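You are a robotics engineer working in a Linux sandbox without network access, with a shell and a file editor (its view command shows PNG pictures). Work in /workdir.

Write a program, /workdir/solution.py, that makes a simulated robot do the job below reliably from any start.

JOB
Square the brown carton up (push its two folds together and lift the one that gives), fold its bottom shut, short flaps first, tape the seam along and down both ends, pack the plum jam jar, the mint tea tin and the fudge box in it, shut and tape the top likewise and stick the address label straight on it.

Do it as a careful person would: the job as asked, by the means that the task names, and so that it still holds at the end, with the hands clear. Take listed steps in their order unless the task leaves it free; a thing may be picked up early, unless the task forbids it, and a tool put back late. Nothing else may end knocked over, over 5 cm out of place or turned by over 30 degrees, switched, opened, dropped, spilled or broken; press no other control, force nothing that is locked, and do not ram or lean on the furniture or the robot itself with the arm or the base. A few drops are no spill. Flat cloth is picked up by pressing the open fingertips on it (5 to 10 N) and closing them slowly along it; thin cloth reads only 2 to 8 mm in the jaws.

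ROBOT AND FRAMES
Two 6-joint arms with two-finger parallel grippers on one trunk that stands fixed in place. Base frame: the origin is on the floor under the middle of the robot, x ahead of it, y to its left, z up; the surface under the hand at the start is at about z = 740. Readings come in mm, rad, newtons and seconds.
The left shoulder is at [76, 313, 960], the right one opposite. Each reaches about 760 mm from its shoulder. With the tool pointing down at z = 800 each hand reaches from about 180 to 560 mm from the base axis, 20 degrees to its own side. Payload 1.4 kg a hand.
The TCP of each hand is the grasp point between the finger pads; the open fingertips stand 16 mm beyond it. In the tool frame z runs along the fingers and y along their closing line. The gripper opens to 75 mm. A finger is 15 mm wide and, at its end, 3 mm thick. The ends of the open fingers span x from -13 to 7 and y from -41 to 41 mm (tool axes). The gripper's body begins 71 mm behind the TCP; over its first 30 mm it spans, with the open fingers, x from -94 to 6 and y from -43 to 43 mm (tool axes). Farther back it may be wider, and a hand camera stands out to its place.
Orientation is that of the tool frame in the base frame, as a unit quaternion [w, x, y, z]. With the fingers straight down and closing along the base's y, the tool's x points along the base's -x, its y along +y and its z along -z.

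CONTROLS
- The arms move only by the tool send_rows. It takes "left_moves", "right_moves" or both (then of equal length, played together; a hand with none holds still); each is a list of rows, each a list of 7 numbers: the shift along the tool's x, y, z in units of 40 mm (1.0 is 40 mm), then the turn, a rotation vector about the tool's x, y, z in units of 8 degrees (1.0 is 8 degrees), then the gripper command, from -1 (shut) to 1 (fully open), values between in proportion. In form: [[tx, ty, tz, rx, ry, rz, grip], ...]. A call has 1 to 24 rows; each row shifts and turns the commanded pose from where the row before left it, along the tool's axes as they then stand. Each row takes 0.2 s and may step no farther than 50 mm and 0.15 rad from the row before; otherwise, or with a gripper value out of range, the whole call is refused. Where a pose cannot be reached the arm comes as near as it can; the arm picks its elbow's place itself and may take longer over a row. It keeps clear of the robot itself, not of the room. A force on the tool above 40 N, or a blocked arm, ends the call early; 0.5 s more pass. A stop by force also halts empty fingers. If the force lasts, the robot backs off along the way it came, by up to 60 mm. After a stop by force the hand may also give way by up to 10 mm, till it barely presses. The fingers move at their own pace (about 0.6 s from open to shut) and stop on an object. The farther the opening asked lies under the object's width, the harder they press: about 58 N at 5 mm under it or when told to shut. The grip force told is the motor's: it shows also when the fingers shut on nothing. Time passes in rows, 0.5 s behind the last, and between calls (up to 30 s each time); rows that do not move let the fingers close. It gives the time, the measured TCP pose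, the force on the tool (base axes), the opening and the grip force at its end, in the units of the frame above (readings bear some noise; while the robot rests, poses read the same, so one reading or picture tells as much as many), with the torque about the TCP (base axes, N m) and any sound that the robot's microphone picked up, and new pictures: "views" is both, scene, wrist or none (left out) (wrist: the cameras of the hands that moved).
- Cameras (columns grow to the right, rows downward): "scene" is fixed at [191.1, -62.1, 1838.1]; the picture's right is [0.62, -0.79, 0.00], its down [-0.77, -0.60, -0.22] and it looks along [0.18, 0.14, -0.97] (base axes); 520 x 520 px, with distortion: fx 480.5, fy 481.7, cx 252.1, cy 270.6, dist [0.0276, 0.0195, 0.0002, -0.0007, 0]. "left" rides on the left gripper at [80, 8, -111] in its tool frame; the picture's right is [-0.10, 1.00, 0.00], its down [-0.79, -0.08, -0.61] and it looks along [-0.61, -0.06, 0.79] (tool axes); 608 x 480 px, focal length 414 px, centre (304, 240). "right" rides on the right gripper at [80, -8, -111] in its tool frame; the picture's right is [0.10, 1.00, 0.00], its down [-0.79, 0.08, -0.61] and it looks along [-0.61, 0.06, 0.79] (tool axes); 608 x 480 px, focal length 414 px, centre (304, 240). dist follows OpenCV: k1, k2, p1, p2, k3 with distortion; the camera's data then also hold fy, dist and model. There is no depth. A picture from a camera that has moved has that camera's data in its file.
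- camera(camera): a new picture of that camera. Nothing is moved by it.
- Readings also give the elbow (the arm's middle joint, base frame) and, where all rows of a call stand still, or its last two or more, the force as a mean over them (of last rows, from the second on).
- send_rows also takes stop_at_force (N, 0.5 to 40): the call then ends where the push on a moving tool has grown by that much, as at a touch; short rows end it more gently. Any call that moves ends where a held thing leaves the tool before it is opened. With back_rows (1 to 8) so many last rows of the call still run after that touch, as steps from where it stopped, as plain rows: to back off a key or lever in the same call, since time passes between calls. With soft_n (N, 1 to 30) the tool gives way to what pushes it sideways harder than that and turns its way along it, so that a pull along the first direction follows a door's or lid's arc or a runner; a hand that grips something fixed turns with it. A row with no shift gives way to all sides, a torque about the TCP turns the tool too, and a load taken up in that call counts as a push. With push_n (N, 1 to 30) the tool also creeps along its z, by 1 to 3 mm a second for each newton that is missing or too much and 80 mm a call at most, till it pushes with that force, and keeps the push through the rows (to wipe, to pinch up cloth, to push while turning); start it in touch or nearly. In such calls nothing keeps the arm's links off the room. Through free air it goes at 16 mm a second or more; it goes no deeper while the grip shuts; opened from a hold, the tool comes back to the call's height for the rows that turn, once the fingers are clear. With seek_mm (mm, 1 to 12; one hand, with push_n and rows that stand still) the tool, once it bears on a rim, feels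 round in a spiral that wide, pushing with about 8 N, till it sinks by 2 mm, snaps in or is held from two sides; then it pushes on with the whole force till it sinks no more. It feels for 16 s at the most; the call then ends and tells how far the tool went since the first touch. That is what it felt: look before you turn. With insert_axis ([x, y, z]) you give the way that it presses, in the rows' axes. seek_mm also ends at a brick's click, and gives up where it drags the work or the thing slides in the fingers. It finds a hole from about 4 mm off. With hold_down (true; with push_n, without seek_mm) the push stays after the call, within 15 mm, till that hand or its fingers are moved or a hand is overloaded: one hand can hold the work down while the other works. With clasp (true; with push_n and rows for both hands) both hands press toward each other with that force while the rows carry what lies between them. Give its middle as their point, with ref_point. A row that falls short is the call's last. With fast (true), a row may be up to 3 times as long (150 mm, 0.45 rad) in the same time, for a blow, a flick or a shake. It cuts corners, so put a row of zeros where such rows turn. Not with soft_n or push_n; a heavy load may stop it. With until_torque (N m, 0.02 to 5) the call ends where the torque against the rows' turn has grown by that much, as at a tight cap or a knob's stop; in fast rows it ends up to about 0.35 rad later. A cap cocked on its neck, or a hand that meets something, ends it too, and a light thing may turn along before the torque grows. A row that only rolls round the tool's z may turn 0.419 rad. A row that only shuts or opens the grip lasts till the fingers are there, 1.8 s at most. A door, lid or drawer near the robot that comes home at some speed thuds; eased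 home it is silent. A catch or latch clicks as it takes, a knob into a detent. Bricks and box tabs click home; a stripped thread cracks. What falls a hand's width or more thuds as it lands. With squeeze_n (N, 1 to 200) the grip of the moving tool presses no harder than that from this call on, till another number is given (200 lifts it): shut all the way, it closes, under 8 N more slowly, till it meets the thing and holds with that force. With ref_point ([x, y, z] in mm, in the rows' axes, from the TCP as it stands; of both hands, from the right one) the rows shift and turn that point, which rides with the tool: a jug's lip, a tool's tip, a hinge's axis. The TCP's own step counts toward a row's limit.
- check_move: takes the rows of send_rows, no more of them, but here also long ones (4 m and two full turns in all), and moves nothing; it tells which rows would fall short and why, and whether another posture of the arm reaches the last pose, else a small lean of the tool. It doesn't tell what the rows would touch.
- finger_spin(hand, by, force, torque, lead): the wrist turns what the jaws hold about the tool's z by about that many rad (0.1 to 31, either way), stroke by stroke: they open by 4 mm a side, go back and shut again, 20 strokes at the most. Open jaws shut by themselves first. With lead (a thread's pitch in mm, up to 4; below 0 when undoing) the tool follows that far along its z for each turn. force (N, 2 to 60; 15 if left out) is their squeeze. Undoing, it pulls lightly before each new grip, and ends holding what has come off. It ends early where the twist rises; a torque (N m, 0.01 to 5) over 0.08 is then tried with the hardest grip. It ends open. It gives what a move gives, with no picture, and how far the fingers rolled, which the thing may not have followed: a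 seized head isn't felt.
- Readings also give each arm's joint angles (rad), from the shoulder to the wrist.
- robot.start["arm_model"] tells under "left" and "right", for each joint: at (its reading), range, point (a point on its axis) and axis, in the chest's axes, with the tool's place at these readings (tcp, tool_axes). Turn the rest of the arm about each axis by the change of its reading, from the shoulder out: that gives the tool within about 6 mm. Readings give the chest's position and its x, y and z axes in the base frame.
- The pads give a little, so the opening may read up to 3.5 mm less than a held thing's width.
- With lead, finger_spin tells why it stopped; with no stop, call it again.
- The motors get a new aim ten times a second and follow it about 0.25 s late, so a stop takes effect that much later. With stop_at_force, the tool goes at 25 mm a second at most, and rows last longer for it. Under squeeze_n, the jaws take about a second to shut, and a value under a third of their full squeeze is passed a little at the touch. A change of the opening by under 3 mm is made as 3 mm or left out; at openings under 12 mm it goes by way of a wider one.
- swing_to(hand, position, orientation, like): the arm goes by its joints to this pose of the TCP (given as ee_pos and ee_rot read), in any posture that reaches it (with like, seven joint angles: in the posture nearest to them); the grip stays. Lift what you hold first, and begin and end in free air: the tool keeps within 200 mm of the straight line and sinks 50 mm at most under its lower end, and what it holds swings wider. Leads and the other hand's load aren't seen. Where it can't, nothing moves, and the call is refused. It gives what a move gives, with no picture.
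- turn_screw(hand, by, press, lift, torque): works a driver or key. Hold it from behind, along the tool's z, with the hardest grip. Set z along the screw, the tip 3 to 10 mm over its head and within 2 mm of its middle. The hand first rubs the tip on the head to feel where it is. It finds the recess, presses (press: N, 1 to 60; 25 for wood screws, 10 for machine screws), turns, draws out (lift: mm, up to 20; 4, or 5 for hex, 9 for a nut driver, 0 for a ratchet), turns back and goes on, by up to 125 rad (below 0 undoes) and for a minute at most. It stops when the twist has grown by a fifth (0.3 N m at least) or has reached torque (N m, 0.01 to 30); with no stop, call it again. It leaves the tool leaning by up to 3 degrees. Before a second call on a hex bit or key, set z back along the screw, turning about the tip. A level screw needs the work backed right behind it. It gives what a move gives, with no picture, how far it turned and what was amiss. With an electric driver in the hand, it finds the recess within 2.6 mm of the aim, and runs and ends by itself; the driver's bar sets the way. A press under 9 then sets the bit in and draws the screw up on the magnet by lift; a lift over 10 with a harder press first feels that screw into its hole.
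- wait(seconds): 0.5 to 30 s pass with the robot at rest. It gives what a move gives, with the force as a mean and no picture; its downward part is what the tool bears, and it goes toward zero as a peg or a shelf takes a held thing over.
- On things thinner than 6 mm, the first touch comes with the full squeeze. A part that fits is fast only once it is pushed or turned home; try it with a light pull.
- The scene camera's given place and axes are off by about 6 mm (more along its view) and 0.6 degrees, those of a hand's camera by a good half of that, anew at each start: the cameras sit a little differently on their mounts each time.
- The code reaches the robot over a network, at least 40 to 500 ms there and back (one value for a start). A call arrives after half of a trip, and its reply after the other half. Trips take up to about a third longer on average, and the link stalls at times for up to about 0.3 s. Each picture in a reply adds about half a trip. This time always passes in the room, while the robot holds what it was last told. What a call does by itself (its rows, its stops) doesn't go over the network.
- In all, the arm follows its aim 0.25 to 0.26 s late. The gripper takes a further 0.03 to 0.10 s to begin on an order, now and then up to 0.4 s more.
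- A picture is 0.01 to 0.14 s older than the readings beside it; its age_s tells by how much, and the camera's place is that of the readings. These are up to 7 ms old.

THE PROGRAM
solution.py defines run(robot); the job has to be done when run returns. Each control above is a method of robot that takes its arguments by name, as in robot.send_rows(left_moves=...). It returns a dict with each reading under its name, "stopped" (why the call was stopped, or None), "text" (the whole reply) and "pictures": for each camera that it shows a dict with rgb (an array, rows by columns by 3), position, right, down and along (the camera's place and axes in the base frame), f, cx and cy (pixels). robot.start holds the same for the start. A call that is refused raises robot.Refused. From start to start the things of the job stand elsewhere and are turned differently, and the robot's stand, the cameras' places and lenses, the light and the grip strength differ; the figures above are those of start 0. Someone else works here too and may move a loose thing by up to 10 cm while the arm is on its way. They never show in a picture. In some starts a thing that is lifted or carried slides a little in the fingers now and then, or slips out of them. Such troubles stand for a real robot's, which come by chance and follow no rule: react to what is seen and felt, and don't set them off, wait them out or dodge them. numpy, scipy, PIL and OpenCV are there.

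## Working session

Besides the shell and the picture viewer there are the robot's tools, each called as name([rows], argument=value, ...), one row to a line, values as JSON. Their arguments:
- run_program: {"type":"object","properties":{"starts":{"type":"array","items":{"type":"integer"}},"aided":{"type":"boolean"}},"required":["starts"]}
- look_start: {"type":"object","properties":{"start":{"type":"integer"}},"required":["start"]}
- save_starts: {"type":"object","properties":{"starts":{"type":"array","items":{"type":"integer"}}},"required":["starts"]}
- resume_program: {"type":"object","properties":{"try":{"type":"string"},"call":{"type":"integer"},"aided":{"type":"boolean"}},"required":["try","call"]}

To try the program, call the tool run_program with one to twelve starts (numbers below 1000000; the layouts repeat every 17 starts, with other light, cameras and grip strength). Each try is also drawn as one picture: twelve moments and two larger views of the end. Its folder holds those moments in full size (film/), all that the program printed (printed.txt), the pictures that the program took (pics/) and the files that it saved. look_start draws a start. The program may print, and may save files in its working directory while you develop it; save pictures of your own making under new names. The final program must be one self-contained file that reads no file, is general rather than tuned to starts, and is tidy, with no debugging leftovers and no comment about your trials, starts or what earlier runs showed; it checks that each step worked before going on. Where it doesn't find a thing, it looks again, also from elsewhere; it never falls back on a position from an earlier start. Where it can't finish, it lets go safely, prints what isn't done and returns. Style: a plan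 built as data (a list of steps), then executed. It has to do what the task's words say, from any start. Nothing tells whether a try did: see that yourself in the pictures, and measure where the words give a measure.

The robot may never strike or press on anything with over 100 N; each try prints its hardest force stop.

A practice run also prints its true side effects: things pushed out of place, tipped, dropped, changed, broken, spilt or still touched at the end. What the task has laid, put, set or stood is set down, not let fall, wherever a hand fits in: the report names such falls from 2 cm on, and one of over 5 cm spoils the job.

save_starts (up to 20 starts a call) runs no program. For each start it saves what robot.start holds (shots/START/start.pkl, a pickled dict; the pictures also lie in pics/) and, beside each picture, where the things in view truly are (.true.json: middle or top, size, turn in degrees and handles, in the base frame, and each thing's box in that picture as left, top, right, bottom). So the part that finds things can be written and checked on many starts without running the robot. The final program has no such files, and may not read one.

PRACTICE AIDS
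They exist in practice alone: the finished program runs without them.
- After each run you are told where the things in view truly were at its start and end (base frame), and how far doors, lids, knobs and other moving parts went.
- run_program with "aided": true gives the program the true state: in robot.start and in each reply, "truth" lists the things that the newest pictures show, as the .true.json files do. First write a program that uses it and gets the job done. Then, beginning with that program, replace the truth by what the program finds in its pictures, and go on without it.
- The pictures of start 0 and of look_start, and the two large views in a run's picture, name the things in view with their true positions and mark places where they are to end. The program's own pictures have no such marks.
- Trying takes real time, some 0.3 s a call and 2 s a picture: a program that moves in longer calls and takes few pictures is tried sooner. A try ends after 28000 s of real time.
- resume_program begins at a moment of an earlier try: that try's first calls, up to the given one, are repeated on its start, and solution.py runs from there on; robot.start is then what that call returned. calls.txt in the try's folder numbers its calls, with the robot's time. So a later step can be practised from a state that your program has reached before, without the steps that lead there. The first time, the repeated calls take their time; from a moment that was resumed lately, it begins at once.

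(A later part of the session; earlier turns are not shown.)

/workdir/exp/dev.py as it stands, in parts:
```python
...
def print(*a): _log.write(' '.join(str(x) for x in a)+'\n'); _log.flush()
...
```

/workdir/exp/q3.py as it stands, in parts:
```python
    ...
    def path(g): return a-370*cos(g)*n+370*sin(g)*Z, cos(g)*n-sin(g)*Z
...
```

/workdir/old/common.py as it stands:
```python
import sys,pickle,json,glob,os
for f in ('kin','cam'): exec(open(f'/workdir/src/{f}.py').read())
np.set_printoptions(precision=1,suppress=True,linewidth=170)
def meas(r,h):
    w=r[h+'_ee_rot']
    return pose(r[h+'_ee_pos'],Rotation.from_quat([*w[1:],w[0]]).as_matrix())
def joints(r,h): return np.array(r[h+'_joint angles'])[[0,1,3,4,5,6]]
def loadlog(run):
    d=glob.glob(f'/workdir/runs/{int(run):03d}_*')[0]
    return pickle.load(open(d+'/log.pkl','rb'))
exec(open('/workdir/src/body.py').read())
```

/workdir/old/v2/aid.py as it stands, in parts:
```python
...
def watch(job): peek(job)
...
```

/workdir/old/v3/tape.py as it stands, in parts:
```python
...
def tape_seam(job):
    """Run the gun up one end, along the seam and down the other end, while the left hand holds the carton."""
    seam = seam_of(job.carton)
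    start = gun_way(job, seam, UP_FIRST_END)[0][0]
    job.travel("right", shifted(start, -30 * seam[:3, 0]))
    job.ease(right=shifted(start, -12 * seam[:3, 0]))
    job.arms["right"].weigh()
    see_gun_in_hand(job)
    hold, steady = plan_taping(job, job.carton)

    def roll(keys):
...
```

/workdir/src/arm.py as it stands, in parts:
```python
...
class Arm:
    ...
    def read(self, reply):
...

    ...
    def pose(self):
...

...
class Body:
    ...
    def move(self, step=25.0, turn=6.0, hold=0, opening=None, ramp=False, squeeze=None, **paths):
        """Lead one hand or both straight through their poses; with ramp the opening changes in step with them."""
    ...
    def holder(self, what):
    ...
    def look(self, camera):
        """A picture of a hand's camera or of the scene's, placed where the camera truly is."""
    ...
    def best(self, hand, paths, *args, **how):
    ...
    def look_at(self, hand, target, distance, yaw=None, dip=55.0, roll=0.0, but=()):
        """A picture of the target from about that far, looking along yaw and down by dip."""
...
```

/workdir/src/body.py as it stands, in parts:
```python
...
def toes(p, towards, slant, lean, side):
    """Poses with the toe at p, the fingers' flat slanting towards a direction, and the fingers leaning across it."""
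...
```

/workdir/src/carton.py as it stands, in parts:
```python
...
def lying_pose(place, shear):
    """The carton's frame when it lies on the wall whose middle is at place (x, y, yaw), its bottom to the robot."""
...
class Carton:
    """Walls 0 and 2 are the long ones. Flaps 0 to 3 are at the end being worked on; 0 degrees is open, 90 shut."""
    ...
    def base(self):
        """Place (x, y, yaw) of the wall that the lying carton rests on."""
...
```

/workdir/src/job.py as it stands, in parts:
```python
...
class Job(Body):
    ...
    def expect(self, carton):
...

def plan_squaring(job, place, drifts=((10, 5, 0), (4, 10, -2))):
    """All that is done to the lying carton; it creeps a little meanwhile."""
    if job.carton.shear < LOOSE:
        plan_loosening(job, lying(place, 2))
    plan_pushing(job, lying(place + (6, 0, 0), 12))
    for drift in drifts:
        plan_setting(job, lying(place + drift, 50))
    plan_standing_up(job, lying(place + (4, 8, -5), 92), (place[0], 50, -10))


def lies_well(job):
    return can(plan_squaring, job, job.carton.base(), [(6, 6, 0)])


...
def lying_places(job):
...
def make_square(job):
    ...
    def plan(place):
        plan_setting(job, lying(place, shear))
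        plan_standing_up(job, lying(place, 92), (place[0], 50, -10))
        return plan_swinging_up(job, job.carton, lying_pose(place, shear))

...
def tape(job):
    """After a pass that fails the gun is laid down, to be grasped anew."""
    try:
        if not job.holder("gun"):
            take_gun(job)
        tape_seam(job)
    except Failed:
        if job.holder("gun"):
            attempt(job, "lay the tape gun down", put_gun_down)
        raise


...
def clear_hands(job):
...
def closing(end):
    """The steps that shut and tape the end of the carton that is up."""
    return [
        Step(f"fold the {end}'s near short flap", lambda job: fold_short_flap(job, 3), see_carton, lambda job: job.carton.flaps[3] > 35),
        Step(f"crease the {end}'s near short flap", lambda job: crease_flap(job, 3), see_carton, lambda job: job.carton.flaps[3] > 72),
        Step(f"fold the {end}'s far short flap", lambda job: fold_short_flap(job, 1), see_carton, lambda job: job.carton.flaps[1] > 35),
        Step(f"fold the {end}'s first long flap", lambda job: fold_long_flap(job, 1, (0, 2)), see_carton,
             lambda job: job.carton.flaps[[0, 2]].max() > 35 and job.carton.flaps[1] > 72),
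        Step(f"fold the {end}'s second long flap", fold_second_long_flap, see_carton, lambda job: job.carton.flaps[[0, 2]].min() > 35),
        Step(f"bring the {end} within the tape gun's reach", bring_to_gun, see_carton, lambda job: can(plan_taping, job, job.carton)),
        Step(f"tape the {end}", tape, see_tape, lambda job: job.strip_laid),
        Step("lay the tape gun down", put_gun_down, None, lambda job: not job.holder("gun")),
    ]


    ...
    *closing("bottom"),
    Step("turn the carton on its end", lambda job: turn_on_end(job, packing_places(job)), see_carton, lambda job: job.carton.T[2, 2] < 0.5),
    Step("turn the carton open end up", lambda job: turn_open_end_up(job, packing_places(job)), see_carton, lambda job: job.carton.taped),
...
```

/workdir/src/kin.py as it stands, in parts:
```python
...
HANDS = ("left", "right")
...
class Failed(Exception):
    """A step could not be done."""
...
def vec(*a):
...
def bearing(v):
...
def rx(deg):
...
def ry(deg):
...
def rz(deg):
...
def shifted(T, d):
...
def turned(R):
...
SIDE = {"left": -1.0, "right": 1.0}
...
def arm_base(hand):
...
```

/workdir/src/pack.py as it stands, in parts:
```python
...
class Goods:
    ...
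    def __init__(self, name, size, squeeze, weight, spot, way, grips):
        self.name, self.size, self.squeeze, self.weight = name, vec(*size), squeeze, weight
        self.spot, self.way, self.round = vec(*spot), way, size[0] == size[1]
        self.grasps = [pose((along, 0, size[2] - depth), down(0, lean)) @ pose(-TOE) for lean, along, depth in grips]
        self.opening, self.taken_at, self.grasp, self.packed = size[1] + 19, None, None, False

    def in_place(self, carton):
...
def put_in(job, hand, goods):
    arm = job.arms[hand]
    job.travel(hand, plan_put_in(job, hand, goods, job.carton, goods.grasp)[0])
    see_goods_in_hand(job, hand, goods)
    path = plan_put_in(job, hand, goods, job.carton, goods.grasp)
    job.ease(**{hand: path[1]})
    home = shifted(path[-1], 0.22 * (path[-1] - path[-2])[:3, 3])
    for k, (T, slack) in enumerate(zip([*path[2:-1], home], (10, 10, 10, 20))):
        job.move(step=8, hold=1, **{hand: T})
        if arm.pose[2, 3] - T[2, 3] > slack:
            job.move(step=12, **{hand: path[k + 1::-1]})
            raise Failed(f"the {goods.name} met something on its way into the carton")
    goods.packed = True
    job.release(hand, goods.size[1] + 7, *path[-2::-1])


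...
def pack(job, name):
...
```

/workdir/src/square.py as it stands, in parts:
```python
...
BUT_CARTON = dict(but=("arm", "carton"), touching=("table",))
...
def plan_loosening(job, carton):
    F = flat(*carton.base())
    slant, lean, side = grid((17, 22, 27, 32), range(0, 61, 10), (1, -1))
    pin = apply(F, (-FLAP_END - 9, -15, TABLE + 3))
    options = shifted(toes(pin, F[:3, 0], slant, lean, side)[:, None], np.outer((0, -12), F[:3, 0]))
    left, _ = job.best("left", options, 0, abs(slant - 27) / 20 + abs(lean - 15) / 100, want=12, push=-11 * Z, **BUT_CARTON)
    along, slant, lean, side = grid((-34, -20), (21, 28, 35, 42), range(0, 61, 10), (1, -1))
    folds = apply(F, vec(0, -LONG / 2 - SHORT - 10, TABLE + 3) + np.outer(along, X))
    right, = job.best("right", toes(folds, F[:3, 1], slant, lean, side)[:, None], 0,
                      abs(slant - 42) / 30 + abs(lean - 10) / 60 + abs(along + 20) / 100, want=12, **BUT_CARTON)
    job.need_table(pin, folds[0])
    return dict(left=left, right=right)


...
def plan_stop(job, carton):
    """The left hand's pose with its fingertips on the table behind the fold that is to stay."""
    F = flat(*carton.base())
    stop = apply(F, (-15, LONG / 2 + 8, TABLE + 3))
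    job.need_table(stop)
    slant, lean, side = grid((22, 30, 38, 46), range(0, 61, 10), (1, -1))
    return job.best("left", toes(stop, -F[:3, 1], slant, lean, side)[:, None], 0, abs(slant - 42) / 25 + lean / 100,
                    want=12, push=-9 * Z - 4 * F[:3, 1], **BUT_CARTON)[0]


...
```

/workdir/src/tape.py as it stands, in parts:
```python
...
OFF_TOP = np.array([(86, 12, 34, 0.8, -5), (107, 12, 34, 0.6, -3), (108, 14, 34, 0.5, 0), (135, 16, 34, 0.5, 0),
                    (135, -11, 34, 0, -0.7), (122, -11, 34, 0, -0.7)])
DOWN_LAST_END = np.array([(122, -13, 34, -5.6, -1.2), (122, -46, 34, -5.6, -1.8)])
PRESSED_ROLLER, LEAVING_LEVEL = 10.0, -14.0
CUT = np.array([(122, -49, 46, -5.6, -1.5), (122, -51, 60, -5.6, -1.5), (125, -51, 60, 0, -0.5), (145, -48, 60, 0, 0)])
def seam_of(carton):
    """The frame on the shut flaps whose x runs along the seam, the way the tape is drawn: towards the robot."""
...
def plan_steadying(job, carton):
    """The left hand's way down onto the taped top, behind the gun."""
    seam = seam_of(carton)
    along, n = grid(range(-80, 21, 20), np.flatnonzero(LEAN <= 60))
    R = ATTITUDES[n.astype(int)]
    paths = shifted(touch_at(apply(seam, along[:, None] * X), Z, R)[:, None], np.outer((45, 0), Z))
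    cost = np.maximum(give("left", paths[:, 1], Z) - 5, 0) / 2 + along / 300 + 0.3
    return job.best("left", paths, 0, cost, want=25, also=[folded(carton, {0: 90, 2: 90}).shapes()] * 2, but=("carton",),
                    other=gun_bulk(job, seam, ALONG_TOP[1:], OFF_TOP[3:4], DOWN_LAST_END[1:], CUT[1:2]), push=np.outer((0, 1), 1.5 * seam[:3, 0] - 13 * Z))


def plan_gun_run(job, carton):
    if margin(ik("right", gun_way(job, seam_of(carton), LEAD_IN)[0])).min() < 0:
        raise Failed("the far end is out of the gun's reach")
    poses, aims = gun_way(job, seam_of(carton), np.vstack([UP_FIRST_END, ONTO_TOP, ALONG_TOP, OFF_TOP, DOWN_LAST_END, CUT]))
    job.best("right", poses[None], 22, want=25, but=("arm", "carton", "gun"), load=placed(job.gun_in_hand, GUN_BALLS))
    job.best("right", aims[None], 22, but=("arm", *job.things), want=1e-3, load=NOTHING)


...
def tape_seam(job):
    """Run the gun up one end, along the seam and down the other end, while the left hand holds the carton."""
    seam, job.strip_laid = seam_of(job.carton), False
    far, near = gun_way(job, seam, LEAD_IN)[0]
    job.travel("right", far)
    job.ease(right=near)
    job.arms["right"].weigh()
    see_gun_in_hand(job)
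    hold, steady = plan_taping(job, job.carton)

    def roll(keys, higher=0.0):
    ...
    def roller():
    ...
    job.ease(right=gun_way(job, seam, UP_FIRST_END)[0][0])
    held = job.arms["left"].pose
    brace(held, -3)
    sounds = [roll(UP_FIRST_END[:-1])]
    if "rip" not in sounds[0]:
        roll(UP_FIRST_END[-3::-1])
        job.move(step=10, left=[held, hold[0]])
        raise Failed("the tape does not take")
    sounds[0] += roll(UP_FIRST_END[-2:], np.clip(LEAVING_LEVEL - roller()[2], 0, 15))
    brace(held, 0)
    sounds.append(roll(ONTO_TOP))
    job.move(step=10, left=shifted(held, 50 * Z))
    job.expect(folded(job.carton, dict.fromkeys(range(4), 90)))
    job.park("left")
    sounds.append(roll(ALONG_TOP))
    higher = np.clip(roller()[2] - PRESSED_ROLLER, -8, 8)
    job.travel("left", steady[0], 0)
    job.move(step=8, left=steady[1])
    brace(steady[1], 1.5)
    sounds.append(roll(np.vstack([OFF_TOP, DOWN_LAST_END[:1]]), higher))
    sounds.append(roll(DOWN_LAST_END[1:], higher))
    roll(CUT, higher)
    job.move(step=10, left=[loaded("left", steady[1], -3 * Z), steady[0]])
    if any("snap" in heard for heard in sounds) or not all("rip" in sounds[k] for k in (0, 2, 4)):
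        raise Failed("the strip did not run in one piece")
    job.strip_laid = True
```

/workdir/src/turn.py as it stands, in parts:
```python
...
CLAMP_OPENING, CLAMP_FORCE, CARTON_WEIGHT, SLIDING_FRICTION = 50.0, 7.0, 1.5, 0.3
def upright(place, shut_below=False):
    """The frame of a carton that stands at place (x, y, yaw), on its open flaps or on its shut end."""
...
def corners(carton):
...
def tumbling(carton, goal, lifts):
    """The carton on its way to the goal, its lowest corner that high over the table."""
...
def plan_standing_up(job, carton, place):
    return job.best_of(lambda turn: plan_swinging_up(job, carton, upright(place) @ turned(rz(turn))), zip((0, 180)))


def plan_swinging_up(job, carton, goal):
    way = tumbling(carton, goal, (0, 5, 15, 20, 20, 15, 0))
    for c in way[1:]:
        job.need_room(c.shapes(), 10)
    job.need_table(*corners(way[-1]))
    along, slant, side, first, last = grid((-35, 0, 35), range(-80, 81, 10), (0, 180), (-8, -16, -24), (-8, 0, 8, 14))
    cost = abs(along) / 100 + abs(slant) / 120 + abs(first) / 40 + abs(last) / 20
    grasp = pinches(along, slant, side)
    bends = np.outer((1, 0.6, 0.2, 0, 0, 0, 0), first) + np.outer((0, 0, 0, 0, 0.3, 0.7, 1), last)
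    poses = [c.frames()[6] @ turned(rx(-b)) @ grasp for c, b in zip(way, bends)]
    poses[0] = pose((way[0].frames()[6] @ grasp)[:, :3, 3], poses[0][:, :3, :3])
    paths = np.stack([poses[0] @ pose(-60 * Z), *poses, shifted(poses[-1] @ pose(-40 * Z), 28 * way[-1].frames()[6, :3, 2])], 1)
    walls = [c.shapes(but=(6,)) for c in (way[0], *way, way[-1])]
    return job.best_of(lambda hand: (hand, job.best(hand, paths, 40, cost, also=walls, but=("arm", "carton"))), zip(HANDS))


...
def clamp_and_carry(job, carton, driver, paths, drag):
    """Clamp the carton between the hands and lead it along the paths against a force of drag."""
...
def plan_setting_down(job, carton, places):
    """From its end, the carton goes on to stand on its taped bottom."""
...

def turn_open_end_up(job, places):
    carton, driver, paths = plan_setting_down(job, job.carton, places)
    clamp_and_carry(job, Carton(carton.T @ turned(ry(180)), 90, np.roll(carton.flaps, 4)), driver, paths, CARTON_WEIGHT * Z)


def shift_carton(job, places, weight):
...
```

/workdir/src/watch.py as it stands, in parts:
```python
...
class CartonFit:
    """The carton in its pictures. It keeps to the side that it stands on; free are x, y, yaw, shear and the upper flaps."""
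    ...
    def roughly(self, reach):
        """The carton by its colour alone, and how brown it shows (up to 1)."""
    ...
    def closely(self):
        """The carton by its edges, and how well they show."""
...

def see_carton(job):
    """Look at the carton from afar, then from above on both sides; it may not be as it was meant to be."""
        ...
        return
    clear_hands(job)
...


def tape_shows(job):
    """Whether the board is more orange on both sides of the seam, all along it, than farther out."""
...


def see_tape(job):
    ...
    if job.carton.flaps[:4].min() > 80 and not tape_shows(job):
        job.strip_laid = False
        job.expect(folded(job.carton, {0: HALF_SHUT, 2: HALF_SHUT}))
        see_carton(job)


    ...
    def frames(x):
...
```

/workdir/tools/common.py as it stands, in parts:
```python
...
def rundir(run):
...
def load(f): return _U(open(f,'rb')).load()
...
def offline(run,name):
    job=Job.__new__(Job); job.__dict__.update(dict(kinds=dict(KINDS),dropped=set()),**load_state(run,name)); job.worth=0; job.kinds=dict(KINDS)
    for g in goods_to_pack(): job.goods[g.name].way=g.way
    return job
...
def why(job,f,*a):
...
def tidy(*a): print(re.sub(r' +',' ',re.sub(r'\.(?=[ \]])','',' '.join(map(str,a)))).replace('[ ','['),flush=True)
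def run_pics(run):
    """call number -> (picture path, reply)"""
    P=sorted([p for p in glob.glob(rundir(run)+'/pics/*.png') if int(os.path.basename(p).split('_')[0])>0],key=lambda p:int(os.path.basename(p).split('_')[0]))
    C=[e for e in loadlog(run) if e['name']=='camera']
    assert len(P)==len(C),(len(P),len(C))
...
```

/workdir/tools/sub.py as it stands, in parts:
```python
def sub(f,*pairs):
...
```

```bash
cd /workdir && sed -n '1,100p' src/watch.py; cat tools/mont.py | head -20; ls runs/105_start213/film
```

```text
# ---------------------------------------------------------------- watching the carton

PANEL_CORNERS = np.array([[(-a, 0, low), (-a, 0, high), (a, 0, high), (a, 0, low)] for a, low, high in
                          [*zip(WALL_LENGTH / 2 + 2, -HALF_DEPTH, HALF_DEPTH), *((a / 2 - BOARD, 0, FLAP) for a in np.tile(WALL_LENGTH, 2))]])
FLAP_ANGLES = np.arange(-30.0, 106, 3)


def brownness(view):
    """For each pixel, from -1 to 1, whether it shows board, which is redder in the shade."""
    red, blue, light = np.moveaxis(tints(view.rgb) - view.tint, -1, 0)
    shade = np.clip(-0.7 - light, 0, 1)
    off = np.hypot((red - 0.37 - 0.1 * shade) / (0.07 + 0.1 * shade), (blue + 0.15 + 0.3 * shade) / (0.09 + 0.3 * shade))
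    return np.float32(np.maximum(np.tanh(2 * (1.5 - off)), likeness(view, ORANGE) * 2 - 1) * view.mask)


class CartonFit:
    """The carton in its pictures. It keeps to the side that it stands on; free are x, y, yaw, shear and the upper flaps."""

    def __init__(self, views, expected, start=None):
        self.views, self.expected, self.given = views, expected, start or expected
        self.lies, self.open = abs(self.given.T[2, 1]) > 0.5, bool(self.given.T[2, 2] > 0.9 and expected.flaps[:4].min() < 80)
        self.start = np.r_[self.given.base() if self.lies else (*self.given.T[:2, 3], 0), self.given.shear, self.given.flaps[:4]]
        self.browns = [cv2.resize(brownness(v), None, fx=0.25, fy=0.25, interpolation=cv2.INTER_AREA) for v in views]

    def parts(self, x):
        x = np.moveaxis(x, -1, 0)
        T = lying_pose(x[:3], x[3]) if self.lies else flat(*x[:3]) @ shifted(self.given.T, -self.given.T[:3, 3] * (1, 1, 0))
        return T, x[3], np.stack(np.broadcast_arrays(*x[4:], *self.given.flaps[4:]), -1)

    def carton(self, x):
        return Carton(*self.parts(x))

    def corners(self, x, depth=BOARD):
        T, shear, flaps = self.parts(x)
        frames = T[..., None, :, :] @ panel_frames(shear, flaps)
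        return (PANEL_CORNERS - depth * Y) @ np.swapaxes(frames[..., :3, :3], -1, -2) + frames[..., None, :3, 3]

    def outline(self, x):
        outer, inner = loop(self.corners(x)), loop(self.corners(x, 0))
        return np.concatenate([e.reshape(len(x), -1, 2, 3) for e in (outer[:, :4], outer[:, 4:, :3], inner[:, 4:, :3])], 1)

    def cover(self, x, layers=None):
        """How much brown the carton covers in the pictures, less what it covers of other colours, in dm2."""
        corners, score = self.corners(x, BOARD / 2), np.zeros(len(x))
        for view, brown in zip(self.views, layers or self.browns):
            scale = (4 * norm(self.given.T[:3, 3] - view.T[:3, 3]) / view.K[0, 0] / 100) ** 2
            for n, panels in enumerate(((view.project(corners) - 1.5) * 4).astype(np.int32)):
                filled = np.zeros_like(brown)
                for panel in panels:
                    cv2.fillConvexPoly(filled, panel, 1, shift=4)
                score[n] += scale * np.vdot(filled, brown)
        return score

    def roughly(self, reach):
        """The carton by its colour alone, and how brown it shows (up to 1)."""
        spread = vec(reach, reach, reach / 3, 30 if self.lies else 3, *[25 if self.open else 1] * 4)
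        rng, mean, cov = np.random.default_rng(2), self.start, np.diag(np.square(spread))
        for n in range(12):
            x = rng.multivariate_normal(mean, cov, 150 if n else 15 * reach)
            x[0], x[:, 3] = mean, np.maximum(x[:, 3], 2)
            x[:, :2] = np.clip(x[:, :2], self.start[:2] - 2 * reach, self.start[:2] + 2 * reach)
            best = x[np.argsort(0.02 * np.sum(((x - self.start) / spread) ** 2, 1) - self.cover(x))[:20]]
            mean, cov = best.mean(0), 0.7 * np.cov(best.T) + 0.3 * cov
        return self.carton(mean), self.cover(best[:1])[0] / (self.cover(best[:1], [abs(brown) for brown in self.browns])[0] + 0.1)

    def by_edges(self, x, spread):
        dead_flat = self.lies and x[3] < 6.5
        free = np.r_[1, 1, 1, not dead_flat, [self.open] * 4]
        x = np.where(free, x, np.r_[x[:3], 2, self.expected.flaps[:4]])
        return fit_outline(self.views, self.outline, x, spread * np.maximum(free, 1e-3), lambda x: self.carton(x).shapes(), 9, 150)

    def flap_angle(self, x, k):
        """The angle at which a flap's edges show best, where they are in sight and no other edge runs along them."""
        options = np.tile(x, (len(FLAP_ANGLES), 1))
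        options[:, 4 + k] = FLAP_ANGLES
        edges = loop(self.corners(options, BOARD / 2))
        points, tangents = along_segments(edges[:, 4 + k, :3], 7)
        others = along_segments(np.delete(edges[0], 4 + k, 0).reshape(1, -1, 2, 3), 3)[0][0]
        covers = self.carton(x).shapes(but=(4 + k,))
        score = 30 * self.cover(options) - np.minimum(abs(FLAP_ANGLES - self.expected.flaps[k]), 20) / 7
        for view in self.views:
            seen = in_sight(view, points.reshape(-1, 3), covers).reshape(points.shape[:2])
            taken = cdist(view.project(points[seen]), view.project(np.vstack([others[in_sight(view, others, covers)], 9e3 * Z]))).min(1) < 2.5
            strength = edge_strength(view, points, tangents, 1.3)[seen] - 0.12
            score += np.bincount(np.nonzero(seen)[0], np.where(taken, np.minimum(strength, 0.04), strength), len(score))
        return FLAP_ANGLES[score.argmax()]

    def refined(self, x):
        for spread in (vec(5, 5, 2.5, 3, *[5] * 4), vec(2.5, 2.5, 1, 2, *[3] * 4)):
            for k in (0, 2, 1, 3) * self.open:
                x[4 + k] = self.flap_angle(x, k)
            x, score = self.by_edges(x, spread)
        return self.carton(x), score

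    def closely(self):
        """The carton by its edges, and how well they show."""
        starts = [self.start.copy(), self.by_edges(self.start, vec(7, 7, 3, 3, *[8] * 4))[0]]
        return max(map(self.refined, starts), key=lambda option: option[1])

exec(open('/workdir/tools/common.py').read())
def tile(v,c=None,c2=None,S=1,size=(430,400)):
    im=np.ascontiguousarray(cv2.resize(v.rgb,None,fx=S,fy=S,interpolation=cv2.INTER_CUBIC))
    for cc,col in ((c,(255,0,0)),(c2,(0,80,255))):
        if cc is not None:
            for b in cc.shapes(): draw(im,v,box_edges(b),col,S)
    return im
def crop(v,im,centre,w=420,h=340,S=1):
    p=(v.project(centre)*S).astype(int); H,W=im.shape[:2]; x=int(np.clip(p[0]-w//2,0,W-w)); y=int(np.clip(p[1]-h//2,0,H-h)); return im[y:y+h,x:x+w]
if __name__=='__main__':
    rows=[]
    for f in sys.argv[1:]:
        d=load(f); c=d['true']
        rows.append(np.hstack([crop(v,tile(v,S=S),c.T[:3,3],S=S) for v,S in zip(d['views'],(2,1,1))]))
    cv2.imwrite('/tmp/o.png',np.vstack(rows)[...,::-1])
00_0s.png
01_36s.png
02_76s.png
03_132s.png
04_191s.png
05_255s.png
06_383s.png
07_488s.png
08_619s.png
09_729s.png
10_847s.png
11_904s.png
```

```bash
cd /workdir && python3 - <<'E'
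exec(open('tools/sub.py').read().split("if __name__")[0])
s=open('src/watch.py').read()
a,b=s.index('def see_carton'),s.index('def tape_shows')
s=s[:a]+'''def guesses_at(job):
    """How the carton may stand: as it was meant to, as it stood before a turn, or toppled off its end."""
    carton, guesses = job.carton, [job.carton]
    if abs(job.seen.T[2] - carton.T[2])[:3].max() > 0.5:
        guesses.append(job.seen)
    if abs(carton.T[2, 0]) > 0.5:
        place = *(carton.T[:2, 3] + 60 * carton.T[:2, 2]), bearing(carton.T[:, 2])
        guesses.append(Carton(upright(place, True), 90, np.roll(carton.flaps, 4)))
    return guesses


def see_carton(job):
    """Look at the carton from afar, then from above on both sides; it may not be as it was meant to be."""
    if job.seen is job.carton and job.seen_at == job.moves:
        return
    clear_hands(job)
    free = [hand for hand in HANDS if not job.arms[hand].holds]
    views = [job.look(camera) for camera in ("scene", *free)]
    guesses, options = guesses_at(job), []
    for reach in (30, 70):
        if not any(option[2] > 0.75 for option in options):
            options += [(guess, *CartonFit(views, guess).roughly(reach)) for guess in guesses]
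    guess, carton, _ = max(options, key=lambda option: option[2])
    job.expect(carton)
    middle = corners(carton).mean(0)
    for hand in free:
        with contextlib.suppress(Failed):
            views.append(job.look_at(hand, middle, 430, bearing(middle - arm_base(hand)) + 15 * SIDE[hand], 55))
    fits = [CartonFit(views, guess, carton).closely()]
    if fits[0][1] < 0.25:
        fits += [CartonFit(views, guess, CartonFit(views, guess).roughly(70)[0]).closely() for guess in guesses]
    carton, score = max(fits, key=lambda fit: fit[1])
    if score < 0.18:
        job.expect(guesses[0])
        raise Failed("the carton does not stand as it should")
    job.expect(carton)
    job.seen, job.seen_at, job.views = carton, job.moves, views


'''+s[b:]
open('src/watch.py','w').write(s)
sub('src/job.py','''    try:
        if not job.holder("gun"):''','''    job.strip_laid = False
    try:
        if not job.holder("gun"):''',
'see_carton, lambda job: job.carton.T[2, 2] < 0.5),','see_carton,\n         lambda job: job.carton.T[2, 2] < 0.5 or job.carton.taped),',
'[(6, 6, 0)])','[(6, 6, 0), (0, 6, -1)])','drifts=((10, 5, 0), (4, 10, -2))','drifts=((10, 5, 0), (2, 14, -2))',
'return plan_swinging_up(job, job.carton, lying_pose(place, shear))','return plan_swinging(job, job.carton, lying_pose(place, shear), 0)')
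sub('src/turn.py','''def turn_open_end_up(job, places):
    carton, driver, paths = plan_setting_down(job, job.carton, places)
    clamp_and_carry(job, Carton(carton.T @ turned(ry(180)), 90, np.roll(carton.flaps, 4)), driver, paths, CARTON_WEIGHT * Z)
''','''def turn_open_end_up(job, places):
    if not job.carton.taped:
        carton, driver, paths = plan_setting_down(job, job.carton, places)
        clamp_and_carry(job, Carton(carton.T @ turned(ry(180)), 90, np.roll(carton.flaps, 4)), driver, paths, CARTON_WEIGHT * Z)
''','''plan_swinging_up(job, carton, upright(place) @ turned(rz(turn)))''','''plan_swinging(job, carton, upright(place) @ turned(rz(turn)), 1)''',
'''def plan_swinging_up(job, carton, goal):
    way = tumbling(carton, goal, (0, 5, 15, 20, 20, 15, 0))''','''def plan_swinging(job, carton, goal, up):
    """A hand's way with the flap, which bends to suit it, as the lying carton goes up to the goal or only along."""
    way = tumbling(carton, goal, up * vec(0, 5, 15, 20, 20, 15, 0))''',
'''    bends = np.outer((1, 0.6, 0.2, 0, 0, 0, 0), first) + np.outer((0, 0, 0, 0, 0.3, 0.7, 1), last)
    poses = [c.frames()[6] @ turned(rx(-b)) @ grasp for c, b in zip(way, bends)]
    poses[0] = pose((way[0].frames()[6] @ grasp)[:, :3, 3], poses[0][:, :3, :3])
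''','''    bends = first + up * (np.outer((0, 0, 0, 0, 0.3, 0.7, 1), last) - np.outer((0, 0.4, 0.8, 1, 1, 1, 1), first))
    poses = [c.frames()[6] @ turned(rx(-b)) @ grasp for c, b in zip(way, bends)]
    for k in range(1 if up else len(way)):
        poses[k] = pose((way[k].frames()[6] @ grasp)[:, :3, 3], poses[k][:, :3, :3])
''')
sub('src/square.py','''    left, _ = job.best("left", options, 0''','''    left, *_ = job.best("left", options, 0''',
'''np.outer((0, -12), F[:3, 0]))''','''[0 * Z, -12 * F[:3, 0], 40 * Z])''',
'''    right, = job.best("right", toes(folds, F[:3, 1], slant, lean, side)[:, None], 0,
                      abs(slant - 42) / 30''','''    right, _ = job.best("right", shifted(toes(folds, F[:3, 1], slant, lean, side)[:, None], [0 * Z, 40 * Z]), 0,
                        abs(slant - 42) / 30''',
'''    return job.best("left", toes(stop, -F[:3, 1], slant, lean, side)[:, None], 0, abs(slant - 42) / 25 + lean / 100,
                    want=12, push=-9 * Z - 4 * F[:3, 1], **BUT_CARTON)[0]''','''    options = shifted(toes(stop, -F[:3, 1], slant, lean, side)[:, None], [0 * Z, 40 * Z])
    return job.best("left", options, 0, abs(slant - 42) / 25 + lean / 100, want=12, push=np.outer((1, 0), -9 * Z - 4 * F[:3, 1]),
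                    **BUT_CARTON)[0]''','want=12, push=-11 * Z,','want=12, push=np.outer((-11, 0, 0), Z),')
sub('src/tape.py','''                    (135, -11, 34, 0, -0.7), (122, -11, 34, 0, -0.7)])
DOWN_LAST_END = np.array([(122, -13, 34, -5.6, -1.2), (122, -46, 34, -5.6, -1.8)])
PRESSED_ROLLER, LEAVING_LEVEL = 10.0, -14.0''','''                    (135, -11, 34, 0, -0.7)])
ONTO_LAST_END = np.array([(135, -11, 34, 0, -0.7), (122, -11, 34, 0, -0.7), (122, -13, 34, -5.6, -1.2)])
DOWN_LAST_END = np.array([(122, -46, 34, -5.6, -1.8)])
PRESSED_ROLLER, CORNER_LEVEL = 10.0, -14.0''',
'DOWN_LAST_END[1:], CUT[1:2])','DOWN_LAST_END, CUT[1:2])','OFF_TOP, DOWN_LAST_END, CUT]','OFF_TOP, ONTO_LAST_END[1:], DOWN_LAST_END, CUT]',
'seam, job.strip_laid = seam_of(job.carton), False','seam = seam_of(job.carton)','LEAVING_LEVEL - roller','CORNER_LEVEL - roller',
'''    sounds.append(roll(np.vstack([OFF_TOP, DOWN_LAST_END[:1]]), higher))
    sounds.append(roll(DOWN_LAST_END[1:], higher))
    roll(CUT, higher)
''','''    sounds.append(roll(OFF_TOP, higher))
    lower = np.clip(roller()[2] - higher - CORNER_LEVEL, 0, 9)
    sounds[3] += roll(ONTO_LAST_END, higher - lower)
    sounds.append(roll(DOWN_LAST_END, higher - lower / 2))
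    if roller()[2] - higher > -30:  # it has caught on the wall's rim
        sounds[4] += roll(np.vstack([DOWN_LAST_END * (1, 0.8, 1, 0.3, 1), DOWN_LAST_END]), higher)
    roll(CUT, higher)
''')
sub('src/pack.py','''        self.opening, self.taken_at, self.grasp, self.packed = size[1] + 19, None, None, False
''','''        self.opening, self.taken_at, self.grasp, self.packed, self.nudge = size[1] + 19, None, None, False, 0.0
''','''        job.move(step=8, hold=1, **{hand: T})
        if arm.pose[2, 3] - T[2, 3] > slack:
            job.move(step=12, **{hand: path[k + 1::-1]})
''','''        job.move(step=8, hold=1, **{hand: shifted(T, goods.nudge * job.carton.T[:3, :2] @ np.sign(goods.spot))})
        if arm.pose[2, 3] - T[2, 3] > slack:
            job.move(step=12, **{hand: path[k + 1::-1]})
            goods.nudge = (goods.nudge + 4) % 12  # the next try hugs the corner more, or less again
''')
E
sed -i 's/        for n,g in getattr(job,.goods.,{}).items(): g.way=/        for n,g in getattr(job,"goods",{}).items(): g.nudge=0; g.way=/' exp/dev.py
sed -i 's/for g in goods_to_pack(): job.goods\[g.name\].way=g.way/for g in goods_to_pack(): job.goods[g.name].way=g.way; job.goods[g.name].nudge=0/' tools/common.py
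tools/b exp/all.py; cat > /tmp/a.py <<'E'
exec(open('/workdir/tools/common.py').read())
job=offline('105_204','5'); c=job.carton
P=list(itertools.islice(lying_places(job),400)); print([why(job,plan_swinging,c,lying_pose(p,58),0) for p in P[:8]])
job=offline('105_204','4'); print(lies_well(job))
job=offline('105_219','3'); print(lies_well(job),why(job,plan_loosening,job.carton))
job=offline('105_213','15')
for f in sorted(glob.glob('runs/105_start213/data/*lost.pkl')):
    d=load(f); job.carton,job.seen=d['expected'],d['seen']; V=d['views']
    for g in guesses_at(job):
        r,sh=CartonFit(V[:3],g).roughly(30); c,s=CartonFit(V,g,CartonFit(V,g).roughly(70)[0]).closely(); tidy(g.T[:3,3].round(),round(sh,2),c.T[:3,3].round(),c.flaps.round(),round(s,2))
S=[]
for f in sorted(glob.glob('runs/105_start205/data/*carton.pkl'))[::3]:
    d=load(f); S.append(round(CartonFit(d['views'],d['expected'],d['found']).closely()[1],2))
tidy(*S)
E
python3 /tmp/a.py
```

```text
['-1.1', '-3.5', '-3.5', ' swi', '-1.6', '-1.0', '-2.3', '-2.0']
False
False  loo
[480 20 856] 0.82 [532 23 856] [90 90 90 90 0 0 0 0] 0.15
[432 21 866] 0.73 [516 17 866] [90 90 90 90 0 0 0 0] 0.2
[540 20 794] 0.96 [519 17 794] [0 2 0 0 90 90 90 90] 0.33
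[480 20 856] 0.82 [532 19 856] [90 90 90 90 0 0 0 0] 0.14
[432 21 866] 0.73 [516 17 866] [90 90 90 90 0 0 0 0] 0.2
[540 20 794] 0.97 [519 17 794] [0 3 0 -0 90 90 90 90] 0.34
0.4 0.4 0.37 0.34 0.42 0.4 0.4 0.4 0.32
```

```bash
cd /workdir && for s in 204 205 208 211 212 213 216 218 219; do python3 - $s <<'E'
import sys; exec(open('/workdir/tools/common.py').read())
s=sys.argv[1]; run='105_'+s
F=[load(f) for f in sorted(glob.glob(rundir(run)+'/data/*carton.pkl'))[:4]]
tidy(s,*[f"{d['expected'].base().round()}>{(d['true'].base()-d['expected'].base()).round()}" for d in F if 'draw' in d['step']],'| lift',*[(d['true'].base()-d['expected'].base()).round() for d in F if 'lift' in d['step']], *re.findall(r'felt (\S+ \S+)\n',open(rundir(run)+'/out.txt').read()))
E
done; grep -c "^-- 3 " runs/09[6-9]*/out.txt runs/10[05]*/out.txt | awk -F: '{print $2}' | sort | uniq -c
```

```text
204 [425 -18 -20]>[3 2 0] | lift [10 13 0] [16 13 -2] 5.7 4.7 5.8 4.5 5.1 4.1
205 [440 59 -20]>[4 -1 -3] | lift [8 -3 0] 3.4 3.0
208 [425 92 -4]>[4 -2 -1] | lift [4 4 2] 2.7 1.4
211 [470 81 -4]>[9 0 8] | lift [5 2 -0] 5.5 2.5
212 [440 81 -12]>[2 -12 -3] | lift [8 0 0] 6.1 3.0
213 [440 103 -12]>[3 2 -1] | lift [9 4 1] 5.0 2.6
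216 [440 92 -4]>[5 -0 4] | lift [5 -1 -0] 2.4 0.2
218 [425 103 -4]>[0 5 -4] | lift [12 17 -1] [13 35 -1] 3.6 3.5 2.9 3.7 3.4 3.1 3.2 3.1
219 [440 81 -20]>[-0 1 -3] [440 81 -20]>[-1 2 -1] | lift [1 -0 0]
      5 0
     54 1
      4 2
      2 3
      1 4
      1 5
      1 7
```

```bash
cd /workdir && ls && cat src/ORDER && wc -l src/*.py && cat tools/b && cat tools/t && cat tools/sim.py
```

```text
__pycache__
exp
old
pics
runs
shots
solution.py
src
start0
tools
src/kin.py src/cam.py src/body.py src/arm.py src/calib.py src/fit.py src/carton.py src/survey.py src/square.py
src/gun.py
src/turn.py
src/flaps.py
src/tape.py
src/pack.py
src/label.py
src/find.py
src/see.py src/watch.py src/job.py
   362 src/arm.py
   203 src/body.py
   120 src/calib.py
    59 src/cam.py
    47 src/carton.py
   146 src/find.py
    94 src/fit.py
   212 src/flaps.py
   127 src/gun.py
   299 src/job.py
   227 src/kin.py
    71 src/label.py
   178 src/pack.py
    92 src/see.py
   191 src/square.py
    44 src/survey.py
   128 src/tape.py
   132 src/turn.py
   218 src/watch.py
  2950 total
#!/bin/bash
cd /workdir; cat $(cat src/ORDER) exp/dev.py exp/aid.py $1 > solution.py; python3 - <<'P'
g={'__name__':'sol'}; import os; s=open('solution.py').read(); os.makedirs('/tmp/dry',exist_ok=True); os.chdir('/tmp/dry'); exec(compile(s,'solution.py','exec'),g)
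for r in g['RESUME'] or (): print('resume',os.path.basename(g['_rundir'](r[0])),'call',g['load_state'](*r)[0],g['call_time'](*r))
P
python3 tools/undef.py solution.py
python3 - <<'P'
import ast,collections
t=ast.parse(''.join(open('/workdir/'+f).read() for f in open('/workdir/src/ORDER').read().split())); c=collections.Counter()
for n in t.body:
    if isinstance(n,(ast.FunctionDef,ast.ClassDef)): c[n.name]+=1
    elif isinstance(n,ast.Assign): c.update(x.id for g in n.targets for x in ast.walk(g) if isinstance(x,ast.Name) and isinstance(x.ctx,ast.Store))
u=collections.Counter(x.id for x in ast.walk(t) if isinstance(x,ast.Name) and isinstance(x.ctx,ast.Load))
d=[k for k,v in c.items() if v>1 and k not in('YAW','LEAN','TWIST')]; e=[k for k in c if not u[k] and k!='run']
if d or e: print('duplicates',d,'unused',e)
P
#!/bin/bash
# troubles of a run, short
cd /workdir; for d in runs/$(printf %03d $1)_*${2:-}; do echo "## ${d#*start} (L$((${d#*start}%17))) $(tail -1 $d/out.txt | cut -c1-70)"; awk '/^-- /{s=$2} /trouble|Error|STOP|NOTE|does not show/{l=$0; sub(/trouble as I [^:]*:/,"",l); sub(/stopped in row/,"",l); l=substr(l,1,95); if(l!=p && l!~/held thing left/ || s>17 && s!=22 && l!=p) print s":"l; p=l}' $d/out.txt | tr -s ' '; done
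# planning-only run of the whole chain against a robot that goes where it is told:  tools/par tools/sim.py '[(layout,seed),..]'
exec(open('/workdir/tools/common.py').read())
import traceback
class Fake:
    class Refused(Exception): pass
DRIFT={'draw':((3,1,1),(6,5,4)),'lift':((5,1,0),(3,4,1)),'push':((0,5,-1),(2,1,1)),'set the':((2,3,-1),(5,8,3)),'stand':((9,-3,0),(6,2,1)),'far short':((4,-2,0),(4,2,1)),
       "bottom's second":((0,0,0),(3,22,2)),'turn':((0,0,0),(4,2,3)),'bring':((0,0,0),(4,4,2))}
def call(job,name,**a):
    job.moves+=name!='camera'; job.calls+=1
    for h,arm in job.arms.items():
        arm.reading=(np.delete(a['like'],2) if name=='swing_to' and a['hand']==h else ik(h,arm.aim)-arm.offset); arm.width=arm.width if arm.holds else arm.opening
    job.sounds+=['rip']; return dict(stopped=None,text='')
Body.call=call
_rows=Arm.rows
def rows(arm,aims,op):
    q=ik(arm.hand,np.array(aims)); c=clearance(body(arm.hand,q,op[-1]),TRUNK).min(); m=margin(q-arm.offset).min()
    if c<2 or m<0.02:
        fr=[f.name for f in traceback.extract_stack() if f.name not in('rows','move','<dictcomp>','ease')][-1]; J.notes.append(f'{J.n}:{fr} tr{c:.0f} m{m:.2f}')
    return _rows(arm,aims,op)
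Arm.rows=rows
def grasp(job,hand,a,b,what,*r,**k): job.grip(hand,0); job.arms[hand].holds=what; job.arms[hand].width=(a+b)/2; job.things.pop(what,None)
Body.grasp=grasp; Body.look=lambda job,c:FakeView; Arm.learn=lambda *a:None
def feel_down(job,**p): job.move(**p); return p
Body.feel_down=feel_down
def locate(*a): return True
def see_near(*a): return True
def fit_held(job,views,frames,spread,*a): return 0*spread
_lah=look_at_held
def look_at_held(job,*a):
    V=_lah(job,*a)
    if not V: job.notes.append(f'{job.n}:no held view')
    return V
class FakeView: T=pose((0,0,2000))
_loosen=loosen
def loosen(job):
    try: _loosen(job)
    except Failed as e:
        if 'rim' not in str(e): raise
    job.expect(lying(job.carton.base(),14))
def sim_see(job):
    if job.seen is job.carton and job.seen_at==job.moves: return
    clear_hands(job); c=job.carton; m,s=next((v for k,v in DRIFT.items() if k in job.what),((0,0,0),(1.5,1.5,.7))); d=job.noise.normal(m,s)
    if abs(c.T[2,1])>.5: c=lying(c.base()+d,c.shear+job.noise.normal(0,1)*(c.shear>5))
    else: c=Carton(shifted(flat(*c.T[:2,3])@turned(rz(d[2]))@flat(*-c.T[:2,3])@c.T,d*(1,1,0)),c.shear-6*('stand' in job.what),c.flaps+np.r_[job.noise.normal(0,1.5,4),0,0,0,0])
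    job.expect(c); middle=corners(c).mean(0)
    n=sum(can(job.look_at,h,middle,430,bearing(middle-arm_base(h))+15*SIDE[h],55) for h in HANDS if not job.arms[h].holds)
    if not n: job.notes.append(f'{job.n}:no view')
    job.seen,job.seen_at=job.carton,job.moves
look_names=('see_carton','see_tape'); see_carton=sim_see
def attempt(job,what,action):
    try: action(job)
    except Failed as e:
        tb=[t.name for t in traceback.extract_tb(e.__traceback__) if t.name not in('<lambda>','attempt','best','best_of','best_place')]
        note=f'{job.n}:!{">".join(tb[-2:])} {str(e)[:32]}'
        if note not in job.notes: job.notes.append(note)
        for h in HANDS: can(job.back_off,h)
        return str(e)
def simulate(s,seed,first=2,last=99,job=None):
    global J
    J=job=job or layout(s); job.robot=Fake; job.notes=[]; job.calls=0; job.noise=np.random.default_rng(seed+100*s); job.sounds=[]; t=time.time(); job.at={}
    job.goods={g.name:g for g in goods_to_pack()}; job.taping_places={}; job.gun_in_hand=GUN_AS_TAKEN; job.gun_home=job.places['gun']; job.seen=job.carton; job.seen_at=-1
    for k,v in Job.__dict__.get('fresh',lambda j:{})(job).items(): setattr(job,k,v)
    def wrap_(n,st):
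        def do(job):
            job.n,job.what=n,st.what; job.at[n]=job.carton; st.do(job)
        return st._replace(do=do,look=sim_see if st.look and st.look.__name__ in look_names else st.look)
    try: carry_out(job,[wrap_(n,st) for n,st in enumerate(PLAN)][first:last]); end='ok'
    except Failed as e: end=f'FAILED {job.n}'
    c=job.carton
    tidy(f'L{s}/{seed}',end,f'{time.time()-t:.0f}s',*(['at',c.base().round() if abs(c.T[2,1])>.5 else np.r_[c.T[:2,3],wrap(bearing(c.T[:,1])-90,180)].round()] if end!='ok' else []),'; '.join(dict.fromkeys(job.notes)))
    return job
if __name__=='__main__':
    for a in eval(sys.argv[1]):
        try: simulate(*(a if isinstance(a,tuple) else (a,0)))
        except Exception: print(a,traceback.format_exc()[-500:])
```

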